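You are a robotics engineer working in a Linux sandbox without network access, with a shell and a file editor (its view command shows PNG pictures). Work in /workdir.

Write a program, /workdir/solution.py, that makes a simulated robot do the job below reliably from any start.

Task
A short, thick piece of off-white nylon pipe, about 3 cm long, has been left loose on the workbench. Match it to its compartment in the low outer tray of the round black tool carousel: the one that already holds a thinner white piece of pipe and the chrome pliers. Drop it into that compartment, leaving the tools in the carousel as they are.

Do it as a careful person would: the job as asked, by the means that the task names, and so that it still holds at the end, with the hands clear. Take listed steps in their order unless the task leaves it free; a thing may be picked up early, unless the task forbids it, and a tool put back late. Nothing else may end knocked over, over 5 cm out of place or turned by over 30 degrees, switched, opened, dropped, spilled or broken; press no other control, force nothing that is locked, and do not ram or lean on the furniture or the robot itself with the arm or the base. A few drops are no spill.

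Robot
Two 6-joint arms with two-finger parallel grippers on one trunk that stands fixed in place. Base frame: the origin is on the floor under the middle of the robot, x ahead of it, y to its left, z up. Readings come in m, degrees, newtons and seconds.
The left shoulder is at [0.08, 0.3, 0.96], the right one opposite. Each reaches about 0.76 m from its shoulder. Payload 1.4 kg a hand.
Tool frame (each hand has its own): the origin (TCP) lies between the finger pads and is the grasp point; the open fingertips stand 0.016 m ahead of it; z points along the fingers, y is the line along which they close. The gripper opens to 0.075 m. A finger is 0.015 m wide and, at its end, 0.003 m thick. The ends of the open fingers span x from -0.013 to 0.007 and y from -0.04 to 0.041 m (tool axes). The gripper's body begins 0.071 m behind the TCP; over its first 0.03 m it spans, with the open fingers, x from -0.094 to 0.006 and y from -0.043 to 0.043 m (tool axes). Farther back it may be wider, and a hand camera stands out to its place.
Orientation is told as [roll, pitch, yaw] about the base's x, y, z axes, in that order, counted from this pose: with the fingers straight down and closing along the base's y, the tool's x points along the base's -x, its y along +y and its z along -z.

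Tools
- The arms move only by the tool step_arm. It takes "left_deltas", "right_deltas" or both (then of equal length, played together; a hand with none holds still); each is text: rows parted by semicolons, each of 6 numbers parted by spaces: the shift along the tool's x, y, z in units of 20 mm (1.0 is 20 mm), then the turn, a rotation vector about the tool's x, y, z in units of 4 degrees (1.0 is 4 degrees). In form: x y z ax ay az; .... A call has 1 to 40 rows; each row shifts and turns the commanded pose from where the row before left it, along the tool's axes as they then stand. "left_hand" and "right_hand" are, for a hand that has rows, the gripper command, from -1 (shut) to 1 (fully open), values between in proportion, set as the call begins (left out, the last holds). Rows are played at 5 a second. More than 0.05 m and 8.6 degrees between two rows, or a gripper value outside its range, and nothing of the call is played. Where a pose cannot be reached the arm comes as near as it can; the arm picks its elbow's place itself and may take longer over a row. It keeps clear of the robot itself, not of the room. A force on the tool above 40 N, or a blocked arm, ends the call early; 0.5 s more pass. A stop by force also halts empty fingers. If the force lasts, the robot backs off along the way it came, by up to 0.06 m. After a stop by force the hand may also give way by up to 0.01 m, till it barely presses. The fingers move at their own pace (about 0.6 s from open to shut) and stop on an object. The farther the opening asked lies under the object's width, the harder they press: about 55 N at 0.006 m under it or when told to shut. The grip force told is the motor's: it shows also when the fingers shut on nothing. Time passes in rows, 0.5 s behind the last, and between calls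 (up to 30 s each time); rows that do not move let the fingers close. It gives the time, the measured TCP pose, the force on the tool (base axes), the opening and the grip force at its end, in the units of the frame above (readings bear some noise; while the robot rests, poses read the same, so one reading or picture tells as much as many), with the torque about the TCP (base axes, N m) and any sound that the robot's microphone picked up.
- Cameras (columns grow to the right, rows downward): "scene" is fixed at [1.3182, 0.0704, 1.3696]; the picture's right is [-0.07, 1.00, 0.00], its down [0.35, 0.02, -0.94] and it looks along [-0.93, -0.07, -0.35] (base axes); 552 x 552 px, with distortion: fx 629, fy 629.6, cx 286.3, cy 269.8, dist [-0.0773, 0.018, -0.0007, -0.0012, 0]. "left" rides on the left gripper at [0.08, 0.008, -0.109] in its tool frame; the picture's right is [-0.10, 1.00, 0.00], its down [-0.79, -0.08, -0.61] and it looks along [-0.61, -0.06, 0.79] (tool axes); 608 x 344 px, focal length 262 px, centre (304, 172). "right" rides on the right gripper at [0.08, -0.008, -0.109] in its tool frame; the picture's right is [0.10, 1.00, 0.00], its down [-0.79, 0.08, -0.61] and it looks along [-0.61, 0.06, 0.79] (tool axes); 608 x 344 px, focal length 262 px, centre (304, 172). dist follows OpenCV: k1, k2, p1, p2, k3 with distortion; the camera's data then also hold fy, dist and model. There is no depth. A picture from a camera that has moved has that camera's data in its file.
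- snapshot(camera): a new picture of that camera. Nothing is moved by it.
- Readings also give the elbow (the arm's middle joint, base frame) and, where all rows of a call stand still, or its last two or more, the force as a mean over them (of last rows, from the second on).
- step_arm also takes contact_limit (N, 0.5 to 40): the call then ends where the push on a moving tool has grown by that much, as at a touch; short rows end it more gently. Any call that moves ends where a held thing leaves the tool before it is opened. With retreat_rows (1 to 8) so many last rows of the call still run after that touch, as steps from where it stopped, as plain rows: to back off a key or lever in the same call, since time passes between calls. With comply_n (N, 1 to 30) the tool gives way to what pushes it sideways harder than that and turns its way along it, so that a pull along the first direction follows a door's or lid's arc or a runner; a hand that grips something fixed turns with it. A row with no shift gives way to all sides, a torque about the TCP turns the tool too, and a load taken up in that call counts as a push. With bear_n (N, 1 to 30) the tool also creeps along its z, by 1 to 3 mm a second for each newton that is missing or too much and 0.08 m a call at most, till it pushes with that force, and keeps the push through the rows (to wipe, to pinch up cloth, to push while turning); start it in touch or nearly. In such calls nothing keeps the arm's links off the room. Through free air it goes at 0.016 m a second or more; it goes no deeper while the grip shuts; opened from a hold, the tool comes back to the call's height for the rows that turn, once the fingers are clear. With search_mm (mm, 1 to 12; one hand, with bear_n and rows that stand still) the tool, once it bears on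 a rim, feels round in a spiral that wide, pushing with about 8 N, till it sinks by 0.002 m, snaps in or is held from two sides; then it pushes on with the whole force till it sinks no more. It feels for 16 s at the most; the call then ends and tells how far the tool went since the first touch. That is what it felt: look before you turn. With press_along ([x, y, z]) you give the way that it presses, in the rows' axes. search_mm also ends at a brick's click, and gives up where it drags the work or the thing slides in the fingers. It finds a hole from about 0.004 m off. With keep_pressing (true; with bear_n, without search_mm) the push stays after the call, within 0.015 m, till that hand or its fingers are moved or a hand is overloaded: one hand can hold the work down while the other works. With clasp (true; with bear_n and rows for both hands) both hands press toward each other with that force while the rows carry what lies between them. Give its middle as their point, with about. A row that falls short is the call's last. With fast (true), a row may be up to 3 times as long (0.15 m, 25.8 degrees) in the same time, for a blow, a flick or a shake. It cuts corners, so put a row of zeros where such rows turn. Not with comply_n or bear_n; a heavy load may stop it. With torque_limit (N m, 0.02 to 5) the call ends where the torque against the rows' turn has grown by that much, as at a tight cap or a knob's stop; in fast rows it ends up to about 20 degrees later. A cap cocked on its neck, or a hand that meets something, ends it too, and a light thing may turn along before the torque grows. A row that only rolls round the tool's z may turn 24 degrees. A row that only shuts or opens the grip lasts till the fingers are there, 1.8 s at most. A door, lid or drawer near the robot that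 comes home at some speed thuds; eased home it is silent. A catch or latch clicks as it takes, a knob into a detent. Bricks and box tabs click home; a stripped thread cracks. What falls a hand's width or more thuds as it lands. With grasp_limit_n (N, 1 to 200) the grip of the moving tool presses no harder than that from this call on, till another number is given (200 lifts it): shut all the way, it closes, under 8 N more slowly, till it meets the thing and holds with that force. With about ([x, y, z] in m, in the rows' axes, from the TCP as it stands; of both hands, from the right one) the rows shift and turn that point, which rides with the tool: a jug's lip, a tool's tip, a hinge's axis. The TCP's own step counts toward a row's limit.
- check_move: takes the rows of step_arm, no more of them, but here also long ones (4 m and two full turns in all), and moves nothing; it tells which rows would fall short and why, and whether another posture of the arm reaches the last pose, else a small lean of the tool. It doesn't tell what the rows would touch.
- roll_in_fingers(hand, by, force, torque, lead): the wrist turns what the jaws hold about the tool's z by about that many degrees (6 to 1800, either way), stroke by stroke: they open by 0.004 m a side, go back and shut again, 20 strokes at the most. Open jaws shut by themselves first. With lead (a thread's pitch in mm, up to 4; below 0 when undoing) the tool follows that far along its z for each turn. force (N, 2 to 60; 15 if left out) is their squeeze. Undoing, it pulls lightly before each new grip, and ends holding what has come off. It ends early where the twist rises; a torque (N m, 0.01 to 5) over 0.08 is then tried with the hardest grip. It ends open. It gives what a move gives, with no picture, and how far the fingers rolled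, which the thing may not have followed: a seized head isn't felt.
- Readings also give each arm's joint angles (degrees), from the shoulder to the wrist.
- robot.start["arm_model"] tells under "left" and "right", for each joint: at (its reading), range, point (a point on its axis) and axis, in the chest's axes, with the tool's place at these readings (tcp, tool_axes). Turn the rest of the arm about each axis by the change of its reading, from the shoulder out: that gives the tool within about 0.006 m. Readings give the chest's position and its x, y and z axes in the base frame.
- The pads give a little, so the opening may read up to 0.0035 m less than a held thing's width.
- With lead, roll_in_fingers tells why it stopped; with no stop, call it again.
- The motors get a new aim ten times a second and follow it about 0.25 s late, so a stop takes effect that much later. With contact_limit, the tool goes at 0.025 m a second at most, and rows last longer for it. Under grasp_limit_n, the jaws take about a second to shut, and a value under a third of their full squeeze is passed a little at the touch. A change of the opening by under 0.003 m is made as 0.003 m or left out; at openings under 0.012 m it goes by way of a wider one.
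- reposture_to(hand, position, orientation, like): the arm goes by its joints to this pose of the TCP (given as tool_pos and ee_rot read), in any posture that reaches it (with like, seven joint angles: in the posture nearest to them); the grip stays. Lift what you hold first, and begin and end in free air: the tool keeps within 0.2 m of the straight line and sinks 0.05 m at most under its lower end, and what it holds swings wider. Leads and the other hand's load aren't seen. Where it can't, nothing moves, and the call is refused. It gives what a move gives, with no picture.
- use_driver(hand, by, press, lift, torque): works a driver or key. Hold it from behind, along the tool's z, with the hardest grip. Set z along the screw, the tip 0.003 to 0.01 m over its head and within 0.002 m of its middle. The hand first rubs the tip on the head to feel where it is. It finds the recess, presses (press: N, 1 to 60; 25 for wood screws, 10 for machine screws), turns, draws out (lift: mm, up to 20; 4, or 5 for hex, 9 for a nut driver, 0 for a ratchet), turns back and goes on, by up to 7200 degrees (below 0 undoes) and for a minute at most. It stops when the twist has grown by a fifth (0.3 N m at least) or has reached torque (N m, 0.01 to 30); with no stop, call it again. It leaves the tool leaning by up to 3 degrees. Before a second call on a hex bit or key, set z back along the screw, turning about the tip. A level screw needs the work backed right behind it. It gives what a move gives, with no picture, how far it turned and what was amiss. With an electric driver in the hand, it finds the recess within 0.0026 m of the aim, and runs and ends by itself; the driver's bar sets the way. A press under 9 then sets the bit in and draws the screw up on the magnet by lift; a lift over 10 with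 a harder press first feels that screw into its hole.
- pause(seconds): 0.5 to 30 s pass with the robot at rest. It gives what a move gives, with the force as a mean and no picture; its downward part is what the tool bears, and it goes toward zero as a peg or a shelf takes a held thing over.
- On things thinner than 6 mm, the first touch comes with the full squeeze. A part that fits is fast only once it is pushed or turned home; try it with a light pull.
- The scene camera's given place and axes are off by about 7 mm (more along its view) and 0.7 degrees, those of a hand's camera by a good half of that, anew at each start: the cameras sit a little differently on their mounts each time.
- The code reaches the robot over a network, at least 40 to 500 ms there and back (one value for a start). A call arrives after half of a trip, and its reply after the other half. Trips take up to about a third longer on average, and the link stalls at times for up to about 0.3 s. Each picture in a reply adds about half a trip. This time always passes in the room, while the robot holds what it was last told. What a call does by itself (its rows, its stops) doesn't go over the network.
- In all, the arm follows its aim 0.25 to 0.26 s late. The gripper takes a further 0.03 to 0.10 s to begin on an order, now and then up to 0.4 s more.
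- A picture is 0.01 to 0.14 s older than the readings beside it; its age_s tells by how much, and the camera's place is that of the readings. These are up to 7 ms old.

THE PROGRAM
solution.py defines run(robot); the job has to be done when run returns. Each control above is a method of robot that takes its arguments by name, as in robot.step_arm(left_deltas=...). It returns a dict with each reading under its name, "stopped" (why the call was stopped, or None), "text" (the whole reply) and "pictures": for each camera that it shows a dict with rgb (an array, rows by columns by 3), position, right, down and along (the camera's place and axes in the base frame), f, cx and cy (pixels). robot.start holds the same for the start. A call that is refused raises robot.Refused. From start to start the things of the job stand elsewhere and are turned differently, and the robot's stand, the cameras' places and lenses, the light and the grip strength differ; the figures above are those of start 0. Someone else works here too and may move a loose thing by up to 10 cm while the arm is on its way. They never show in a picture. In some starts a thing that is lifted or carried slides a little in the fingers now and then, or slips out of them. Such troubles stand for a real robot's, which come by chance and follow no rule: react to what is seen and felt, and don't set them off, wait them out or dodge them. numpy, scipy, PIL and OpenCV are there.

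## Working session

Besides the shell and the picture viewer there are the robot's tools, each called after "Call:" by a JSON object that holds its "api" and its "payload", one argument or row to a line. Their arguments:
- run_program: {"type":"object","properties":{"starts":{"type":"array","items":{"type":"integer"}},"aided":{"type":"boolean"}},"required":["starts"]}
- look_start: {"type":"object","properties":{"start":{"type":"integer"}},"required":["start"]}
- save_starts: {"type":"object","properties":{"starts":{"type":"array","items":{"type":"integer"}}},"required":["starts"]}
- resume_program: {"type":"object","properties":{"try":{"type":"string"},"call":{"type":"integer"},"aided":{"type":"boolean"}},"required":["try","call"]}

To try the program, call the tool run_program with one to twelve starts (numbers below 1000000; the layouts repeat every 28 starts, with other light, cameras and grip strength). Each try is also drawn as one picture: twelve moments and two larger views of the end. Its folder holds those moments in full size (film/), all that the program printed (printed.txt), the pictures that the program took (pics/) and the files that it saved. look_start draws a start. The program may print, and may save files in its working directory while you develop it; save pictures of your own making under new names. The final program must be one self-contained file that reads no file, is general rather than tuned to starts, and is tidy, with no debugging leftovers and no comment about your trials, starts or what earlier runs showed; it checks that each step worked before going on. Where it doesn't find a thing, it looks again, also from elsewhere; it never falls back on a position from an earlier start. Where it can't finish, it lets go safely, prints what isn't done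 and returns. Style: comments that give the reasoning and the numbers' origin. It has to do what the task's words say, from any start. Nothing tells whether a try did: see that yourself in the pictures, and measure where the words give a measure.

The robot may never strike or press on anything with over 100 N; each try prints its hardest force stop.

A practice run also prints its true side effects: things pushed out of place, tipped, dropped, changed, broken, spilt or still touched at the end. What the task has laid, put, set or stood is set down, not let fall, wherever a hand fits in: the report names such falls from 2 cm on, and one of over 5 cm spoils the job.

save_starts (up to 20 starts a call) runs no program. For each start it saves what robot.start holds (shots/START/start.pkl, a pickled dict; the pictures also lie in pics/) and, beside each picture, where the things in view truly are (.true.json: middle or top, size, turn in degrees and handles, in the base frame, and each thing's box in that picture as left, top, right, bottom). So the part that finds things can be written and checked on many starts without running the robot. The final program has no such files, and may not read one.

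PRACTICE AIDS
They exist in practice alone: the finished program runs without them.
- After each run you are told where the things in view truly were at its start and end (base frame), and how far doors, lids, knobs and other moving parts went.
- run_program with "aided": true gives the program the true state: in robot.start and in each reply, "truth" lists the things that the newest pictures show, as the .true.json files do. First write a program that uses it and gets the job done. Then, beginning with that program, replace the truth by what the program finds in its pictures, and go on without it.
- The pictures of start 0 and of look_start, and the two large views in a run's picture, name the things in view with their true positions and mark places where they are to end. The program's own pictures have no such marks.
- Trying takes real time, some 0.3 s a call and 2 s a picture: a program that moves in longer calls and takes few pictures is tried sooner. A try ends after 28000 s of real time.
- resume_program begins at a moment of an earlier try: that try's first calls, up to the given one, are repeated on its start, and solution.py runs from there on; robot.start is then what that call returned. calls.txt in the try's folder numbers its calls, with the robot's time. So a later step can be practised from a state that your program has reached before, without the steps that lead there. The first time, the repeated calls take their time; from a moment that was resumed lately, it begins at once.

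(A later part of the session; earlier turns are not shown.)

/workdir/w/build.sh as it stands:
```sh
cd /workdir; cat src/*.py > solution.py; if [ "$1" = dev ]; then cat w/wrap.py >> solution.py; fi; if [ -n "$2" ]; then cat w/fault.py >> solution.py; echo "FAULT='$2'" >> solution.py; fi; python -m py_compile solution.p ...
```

Call:
{"api": "run_program", "payload": {
  "starts": [2800,210,218,216,5600,5614]
}}

```text
start 2800: the program ran to its end; ended at 124 s after 48 calls; force stops 0; side effects: none; picture: runs/034_start2800/film.png
truly, at the start (base frame, m): thick nylon spacer middle [0.608, 0.103, 0.863], turned 41.0 degrees; carousel front pocket top [0.668, -0.107, 0.863], turned -145.0 degrees; thin nylon spacer middle [0.643, -0.084, 0.875], turned -90.0 degrees; chrome flat-nose pliers middle [0.663, -0.056, 0.939], turned -87.0 degrees; tray power lead middle [0.762, 0.305, 0.921], turned to 0.0 degrees (shut 0.0, open -25.0); steel probe middle [0.685, -0.074, 0.947], turned 117.0 degrees; flat-nose pliers handle middle [0.671, -0.056, 0.937], turned to -0.0 degrees (shut 0.0, open 28.0); flat precision screwdriver middle [0.747, -0.126, 0.96], turned 115.0 degrees; notched glue spreader middle [0.717, 0.066, 0.899], turned -163.0 degrees; round file middle [0.702, -0.055, 0.993], turned 115.0 degrees; wedge gauge middle [0.669, -0.003, 0.882], turned -65.0 degrees; rudder servo wheel middle [0.808, 0.343, 0.954], turned to 0.0 degrees (shut 0.0, open 45.0); steel parts dish middle [0.75, -0.53, 0.871], turned -90.0 degrees; tool carousel middle [0.75, -0.05, 0.894], turned to 0.0 degrees (shut 0.0, open 360.0); flux brush middle [0.728, 0.034, 0.969], turned 115.0 degrees; small steel hex key middle [0.809, 0.167, 0.866],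 turned -54.0 degrees
truly, at the end (base frame, m): thick nylon spacer middle [0.678, -0.118, 0.876], turned 37.0 degrees; carousel front pocket top [0.668, -0.107, 0.863], turned -145.0 degrees; vice screw bar middle [0.355, -0.62, 0.896], turned to 0.0 degrees (shut 0.0, open 200.0); vice jaw middle [0.43, -0.62, 0.92], slid to 0.0 (shut 0.0, open 0.08); tray power lead middle [0.762, 0.305, 0.921], turned to 0.0 degrees (shut 0.0, open -25.0)
truly, parts that move: tray power lead turns from 0 (shut) to -25 (open) degrees: 0 at the start, 0 to 0 on the way, 0 at the end; flat-nose pliers handle turns from 0 (shut) to 28 (open) degrees: -0 at the start, -0 to -0 on the way, -0 at the end; rudder servo wheel turns from 0 (shut) to 45 (open) degrees: 0 at the start, 0 to 0 on the way, 0 at the end; tool carousel turns from 0 (shut) to 360 (open) degrees: 0 at the start, 0 to 0 on the way, 0 at the end; plane servo wheel turns from 0 (shut) to 45 (open) degrees: -0 at the start, -0 to -0 on the way, -0 at the end; vice jaw slides from 0 (shut) to 80 (open) mm: 0 at the start, 0 to 0 on the way, 0 at the end; vice screw bar turns from 0 (shut) to 200 (open) degrees: 0 at the start, 0 to 0 on the way, 0 at the end
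Done: the thick pipe is in the compartment with the thin pipe and the pliers.

start 210: the program ran to its end; ended at 118 s after 49 calls; force stops 0; side effects: none; picture: runs/034_start210/film.png
truly, at the start (base frame, m): thick nylon spacer middle [0.609, 0.18, 0.863], turned -52.0 degrees; carousel front pocket top [0.668, -0.107, 0.863], turned -145.0 degrees; deck hatch plate middle [0.75, -0.36, 0.853], turned -90.0 degrees; chrome flat-nose pliers middle [0.663, -0.056, 0.939], turned -87.0 degrees; steel probe middle [0.685, -0.074, 0.947], turned 117.0 degrees; flat-nose pliers handle middle [0.671, -0.056, 0.937], turned to -0.0 degrees (shut 0.0, open 28.0); notched glue spreader middle [0.717, 0.066, 0.899], turned -163.0 degrees; flat precision screwdriver middle [0.747, -0.126, 0.96], turned 115.0 degrees; round file middle [0.702, -0.055, 0.993], turned 115.0 degrees; steel parts dish middle [0.75, -0.53, 0.871], turned -90.0 degrees; mini tube cutter middle [0.742, 0.042, 0.875], turned -65.0 degrees; flux brush middle [0.728, 0.034, 0.969], turned 115.0 degrees; tool carousel middle [0.75, -0.05, 0.894], turned to 0.0 degrees (shut 0.0, open 360.0); thin hex key middle [0.822, 0.223, 0.851], turned -90.0 degrees; wooden dowel middle [0.735, 0.025, 0.962], turned 114.0 degrees; small steel hex key middle [0.809, 0.167, 0.866], turned -54.0 degrees
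truly, at the end (base frame, m): thick nylon spacer middle [0.678, -0.118, 0.876], turned -60.0 degrees; carousel front pocket top [0.668, -0.107, 0.863], turned -145.0 degrees; vice screw bar middle [0.355, -0.62, 0.896], turned to 0.0 degrees (shut 0.0, open 200.0); vice jaw middle [0.43, -0.62, 0.92], slid to 0.0 (shut 0.0, open 0.08)
truly, parts that move: flat-nose pliers handle turns from 0 (shut) to 28 (open) degrees: -0 at the start, -0 to -0 on the way, -0 at the end; tool carousel turns from 0 (shut) to 360 (open) degrees: 0 at the start, 0 to 0 on the way, 0 at the end; tray power lead turns from 0 (shut) to -25 (open) degrees: 0 at the start, 0 to 0 on the way, 0 at the end; vice jaw slides from 0 (shut) to 80 (open) mm: 0 at the start, 0 to 0 on the way, 0 at the end; vice screw bar turns from 0 (shut) to 200 (open) degrees: 0 at the start, 0 to 0 on the way, 0 at the end
Done: the thick pipe is in the compartment with the thin pipe and the pliers.

start 218: the program ran to its end; ended at 126 s after 48 calls; force stops 0; side effects: none; picture: runs/034_start218/film.png
truly, at the start (base frame, m): thick nylon spacer middle [0.536, 0.185, 0.863], turned 91.0 degrees; carousel front pocket top [0.568, -0.057, 0.863], turned -145.0 degrees; deck hatch plate middle [0.65, -0.31, 0.853], turned -90.0 degrees; tray power lead middle [0.662, 0.355, 0.921], turned to 0.0 degrees (shut 0.0, open -25.0); vice jaw middle [0.33, -0.57, 0.92], slid to 0.0 (shut 0.0, open 0.08); notched glue spreader middle [0.617, 0.116, 0.899], turned -163.0 degrees; wedge gauge middle [0.569, 0.047, 0.882], turned -65.0 degrees; thin nylon spacer middle [0.543, -0.034, 0.875], turned -90.0 degrees; steel parts dish middle [0.65, -0.48, 0.871], turned -90.0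 degrees; flux brush middle [0.628, 0.084, 0.969], turned 115.0 degrees; rudder servo wheel middle [0.708, 0.393, 0.954], turned to 0.0 degrees (shut 0.0, open 45.0); small steel hex key middle [0.709, 0.217, 0.866], turned -54.0 degrees; wooden dowel middle [0.635, 0.075, 0.962], turned 114.0 degrees; medium steel hex key middle [0.713, 0.216, 0.867], turned -54.0 degrees; steel probe middle [0.585, -0.024, 0.947], turned 117.0 degrees; hex key holder middle [0.728, 0.211, 0.857], turned -54.0 degrees
truly, at the end (base frame, m): thick nylon spacer middle [0.576, -0.067, 0.876], turned 68.0 degrees; carousel front pocket top [0.568, -0.057, 0.863], turned -145.0 degrees; vice jaw middle [0.33, -0.57, 0.92], slid to 0.0 (shut 0.0, open 0.08); tray power lead middle [0.662, 0.355, 0.921], turned to 0.0 degrees (shut 0.0, open -25.0); deck hatch plate middle [0.65, -0.31, 0.853], turned -90.0 degrees; steel parts dish middle [0.65, -0.48, 0.871], turned -90.0 degrees; rudder servo wheel middle [0.708, 0.393, 0.954], turned to 0.0 degrees (shut 0.0, open 45.0); plane servo wheel middle [0.732, 0.407, 0.953], turned to -0.0 degrees (shut 0.0, open 45.0); notched glue spreader middle [0.617, 0.116, 0.899], turned -163.0 degrees; flux brush middle [0.628, 0.084, 0.969], turned 115.0 degrees; thin nylon spacer middle [0.543, -0.034, 0.875], turned -90.0 degrees; wedge gauge middle [0.569, 0.047, 0.882], turned -65.0 degrees; wooden dowel middle [0.635, 0.075, 0.962], turned 114.0 degrees; steel probe middle [0.586, -0.024, 0.947], turned 117.0 degrees; hull end cap middle [0.635, 0.65, 0.858], turned -90.0 degrees; submarine drive tray middle [0.743, 0.462, 0.912], turned -90.0 degrees
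truly, parts that move: tray power lead turns from 0 (shut) to -25 (open) degrees: 0 at the start, 0 to 0 on the way, 0 at the end; vice jaw slides from 0 (shut) to 80 (open) mm: 0 at the start, 0 to 0 on the way, 0 at the end; rudder servo wheel turns from 0 (shut) to 45 (open) degrees: 0 at the start, 0 to 0 on the way, 0 at the end; flat-nose pliers handle turns from 0 (shut) to 28 (open) degrees: -0 at the start, -0 to -0 on the way, -0 at the end; tool carousel turns from 0 (shut) to 360 (open) degrees: 0 at the start, 0 to 0 on the way, 0 at the end; plane servo wheel turns from 0 (shut) to 45 (open) degrees: -0 at the start, -0 to -0 on the way, -0 at the end
Done: the thick pipe is in the compartment with the thin pipe and the pliers.

start 216: the program ran to its end; ended at 120 s after 49 calls; force stops 0; side effects: none; picture: runs/034_start216/film.png
truly, at the start (base frame, m): thick nylon spacer middle [0.604, 0.19, 0.863], turned -128.0 degrees; carousel front pocket top [0.618, -0.057, 0.863], turned -145.0 degrees; vice screw bar middle [0.305, -0.57, 0.896], turned to 0.0 degrees (shut 0.0, open 200.0); deck hatch plate middle [0.7, -0.31, 0.853], turned -90.0 degrees; tray power lead middle [0.712, 0.355, 0.921], turned to 0.0 degrees (shut 0.0, open -25.0); notched glue spreader middle [0.667, 0.116, 0.899], turned -163.0 degrees; wedge gauge middle [0.619, 0.047, 0.882], turned -65.0 degrees; steel parts dish middle [0.7, -0.48, 0.871], turned -90.0 degrees; mini tube cutter middle [0.692, 0.092, 0.875], turned -65.0 degrees; flux brush middle [0.678, 0.084, 0.969], turned 115.0 degrees; steel probe middle [0.635, -0.024, 0.947], turned 117.0 degrees; chrome flat-nose pliers middle [0.613, -0.006, 0.939], turned -87.0 degrees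; wooden dowel middle [0.685, 0.075, 0.962], turned 114.0 degrees; thin hex key middle [0.772, 0.273, 0.851], turned -90.0 degrees; flat precision screwdriver middle [0.697, -0.076, 0.96], turned 115.0 degrees; small steel hex key middle [0.759, 0.217, 0.866], turned -54.0 degrees
truly, at the end (base frame, m): thick nylon spacer middle [0.626, -0.066, 0.876], turned -149.0 degrees; carousel front pocket top [0.618, -0.057, 0.863], turned -145.0 degrees; vice jaw middle [0.38, -0.57, 0.92], slid to 0.0 (shut 0.0, open 0.08); vice screw bar middle [0.305, -0.57, 0.896], turned to 0.0 degrees (shut 0.0, open 200.0); tray power lead middle [0.712, 0.355, 0.921], turned to 0.0 degrees (shut 0.0, open -25.0); deck hatch plate middle [0.7, -0.31, 0.853], turned -90.0 degrees; steel parts dish middle [0.7, -0.48, 0.871], turned -90.0 degrees; notched glue spreader middle [0.667, 0.116, 0.899], turned -163.0 degrees
truly, parts that move: vice screw bar turns from 0 (shut) to 200 (open) degrees: 0 at the start, 0 to 0 on the way, 0 at the end; tray power lead turns from 0 (shut) to -25 (open) degrees: 0 at the start, 0 to 0 on the way, 0 at the end; flat-nose pliers handle turns from 0 (shut) to 28 (open) degrees: -0 at the start, -0 to -0 on the way, -0 at the end; tool carousel turns from 0 (shut) to 360 (open) degrees: 0 at the start, 0 to 0 on the way, 0 at the end; rudder servo wheel turns from 0 (shut) to 45 (open) degrees: 0 at the start, 0 to 0 on the way, 0 at the end; vice jaw slides from 0 (shut) to 80 (open) mm: 0 at the start, 0 to 0 on the way, 0 at the end
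Done: the thick pipe is in the compartment with the thin pipe and the pliers.

start 5600: the program ran to its end; ended at 114 s after 48 calls; force stops 0; side effects: none; picture: runs/034_start5600/film.png
truly, at the start (base frame, m): thick nylon spacer middle [0.608, 0.103, 0.863], turned 41.0 degrees; carousel front pocket top [0.668, -0.107, 0.863], turned -145.0 degrees; vice jaw middle [0.43, -0.62, 0.92], slid to 0.0 (shut 0.0, open 0.08); thin nylon spacer middle [0.643, -0.084, 0.875], turned -90.0 degrees; deck hatch plate middle [0.75, -0.36, 0.853], turned -90.0 degrees; chrome flat-nose pliers middle [0.663, -0.056, 0.939], turned -87.0 degrees; tray power lead middle [0.762, 0.305, 0.921], turned to 0.0 degrees (shut 0.0, open -25.0); steel probe middle [0.685, -0.074, 0.947], turned 117.0 degrees; flat-nose pliers handle middle [0.671, -0.056, 0.937], turned to -0.0 degrees (shut 0.0, open 28.0); flat precision screwdriver middle [0.747, -0.126, 0.96], turned 115.0 degrees; round file middle [0.702, -0.055, 0.993], turned 115.0 degrees; wedge gauge middle [0.669, -0.003, 0.882], turned -65.0 degrees; rudder servo wheel middle [0.808, 0.343, 0.954], turned to 0.0 degrees (shut 0.0, open 45.0); steel parts dish middle [0.75, -0.53, 0.871], turned -90.0 degrees; tool carousel middle [0.75, -0.05, 0.894], turned to 0.0 degrees (shut 0.0, open 360.0); flux brush middle [0.728, 0.034, 0.969], turned 115.0 degrees
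truly, at the end (base frame, m): thick nylon spacer middle [0.678, -0.118, 0.876], turned 37.0 degrees; carousel front pocket top [0.668, -0.107, 0.863], turned -145.0 degrees; vice screw bar middle [0.355, -0.62, 0.896], turned to 0.0 degrees (shut 0.0, open 200.0); vice jaw middle [0.43, -0.62, 0.92], slid to 0.0 (shut 0.0, open 0.08); tray power lead middle [0.762, 0.305, 0.921], turned to 0.0 degrees (shut 0.0, open -25.0)
truly, parts that move: vice jaw slides from 0 (shut) to 80 (open) mm: 0 at the start, 0 to 0 on the way, 0 at the end; tray power lead turns from 0 (shut) to -25 (open) degrees: 0 at the start, 0 to 0 on the way, 0 at the end; flat-nose pliers handle turns from 0 (shut) to 28 (open) degrees: -0 at the start, -0 to -0 on the way, -0 at the end; rudder servo wheel turns from 0 (shut) to 45 (open) degrees: 0 at the start, 0 to 0 on the way, 0 at the end; tool carousel turns from 0 (shut) to 360 (open) degrees: 0 at the start, 0 to 0 on the way, 0 at the end; plane servo wheel turns from 0 (shut) to 45 (open) degrees: -0 at the start, -0 to -0 on the way, -0 at the end; vice screw bar turns from 0 (shut) to 200 (open) degrees: 0 at the start, 0 to 0 on the way, 0 at the end
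Done: the thick pipe is in the compartment with the thin pipe and the pliers.

start 5614: the program ran to its end; ended at 123 s after 49 calls; force stops 0; side effects: none; picture: runs/034_start5614/film.png
truly, at the start (base frame, m): thick nylon spacer middle [0.609, 0.18, 0.863], turned -52.0 degrees; carousel front pocket top [0.668, -0.107, 0.863], turned -145.0 degrees; vice jaw middle [0.43, -0.62, 0.92], slid to 0.0 (shut 0.0, open 0.08); deck hatch plate middle [0.75, -0.36, 0.853], turned -90.0 degrees; chrome flat-nose pliers middle [0.663, -0.056, 0.939], turned -87.0 degrees; flat-nose pliers handle middle [0.671, -0.056, 0.937], turned to -0.0 degrees (shut 0.0, open 28.0); flat precision screwdriver middle [0.747, -0.126, 0.96], turned 115.0 degrees; round file middle [0.702, -0.055, 0.993], turned 115.0 degrees; wedge gauge middle [0.669, -0.003, 0.882], turned -65.0 degrees; steel parts dish middle [0.75, -0.53, 0.871], turned -90.0 degrees; tool carousel middle [0.75, -0.05, 0.894], turned to 0.0 degrees (shut 0.0, open 360.0); flux brush middle [0.728, 0.034, 0.969], turned 115.0 degrees
truly, at the end (base frame, m): thick nylon spacer middle [0.678, -0.118, 0.876], turned -61.0 degrees; carousel front pocket top [0.668, -0.107, 0.863], turned -145.0 degrees; vice screw bar middle [0.355, -0.62, 0.896], turned to 0.0 degrees (shut 0.0, open 200.0); vice jaw middle [0.43, -0.62, 0.92], slid to 0.0 (shut 0.0, open 0.08)
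truly, parts that move: vice jaw slides from 0 (shut) to 80 (open) mm: 0 at the start, 0 to 0 on the way, 0 at the end; flat-nose pliers handle turns from 0 (shut) to 28 (open) degrees: -0 at the start, -0 to -0 on the way, -0 at the end; tool carousel turns from 0 (shut) to 360 (open) degrees: 0 at the start, 0 to 0 on the way, 0 at the end; tray power lead turns from 0 (shut) to -25 (open) degrees: 0 at the start, 0 to 0 on the way, 0 at the end; vice screw bar turns from 0 (shut) to 200 (open) degrees: 0 at the start, 0 to 0 on the way, 0 at the end
Done: the thick pipe is in the compartment with the thin pipe and the pliers.
```

```bash
cd /workdir && for d in runs/034_*; do echo $d; grep -E "lower_into|deliver/release" $d/log.txt | cut -c1-150; done; sh w/build.sh; awk 'length>100' solution.py | wc -l
```

```text
runs/034_start210
42 101.4 r deliver/lower_into_tray/creep 10 tip [679.5, -119.2, 883.3] miss [-0.1, -0.0, 2.3] F [-0.4, 0.0, 1.6] w 0.0148  
43 102.9 r deliver/lower_into_tray/creep 4 tip [679.2, -119.2, 881.1] miss [-0.4, -0.0, 0.1] F [-0.7, -0.5, 1.9] w 0.0148  
44 105.1 r deliver/release/set_opening 6 tip [678.9, -119.3, 880.7] miss [-0.6, -0.1, -0.4] F [-0.4, -0.7, 2.5] w 0.0289  
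runs/034_start216
43 104.7 r deliver/lower_into_tray/creep 9 tip [620.4, -67.0, 881.1] miss [-0.8, -1.4, -0.1] F [0.2, 0.4, 2.1] w 0.0145  
44 106.8 r deliver/release/set_opening 6 tip [619.9, -66.5, 880.0] miss [-1.3, -0.9, -1.2] F [2.0, 0.2, 1.3] w 0.0286  
runs/034_start218
42 110.0 r deliver/lower_into_tray/creep 10 tip [574.8, -68.1, 880.7] miss [-2.1, -1.3, 0.6] F [0.1, -0.9, 2.3] w 0.0146  
43 112.3 r deliver/release/set_opening 6 tip [575.1, -68.1, 880.2] miss [-1.8, -1.3, 0.1] F [0.5, -0.6, 2.0] w 0.0286  
runs/034_start2800
42 108.5 r deliver/lower_into_tray/creep 10 tip [677.2, -118.9, 881.5] miss [0.9, -0.6, 1.3] F [-0.1, 0.0, 1.6] w 0.0147  
43 110.7 r deliver/release/set_opening 6 tip [676.7, -119.1, 879.3] miss [0.4, -0.9, -0.9] F [-5.1, -1.0, 0.5] w 0.0288  
runs/034_start5600
42 99.4 r deliver/lower_into_tray/creep 10 tip [676.3, -120.7, 883.4] miss [-0.8, -0.3, 2.0] F [0.9, -0.1, 0.9] w 0.0148  
43 101.4 r deliver/release/set_opening 6 tip [676.6, -120.8, 882.0] miss [-0.5, -0.4, 0.6] F [1.1, 0.0, 1.0] w 0.0289  
runs/034_start5614
42 105.9 r deliver/lower_into_tray/creep 10 tip [678.3, -118.2, 883.5] miss [1.1, -0.1, 3.2] F [0.7, -0.3, 2.8] w 0.0149  
43 107.4 r deliver/lower_into_tray/creep 4 tip [677.1, -118.2, 879.7] miss [-0.1, -0.0, -0.6] F [0.3, -1.2, 1.5] w 0.0149  
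44 109.5 r deliver/release/set_opening 6 tip [677.2, -118.7, 878.5] miss [-0.0, -0.5, -1.9] F [0.4, -0.2, 2.0] w 0.0287  
1265 solution.py
0
```

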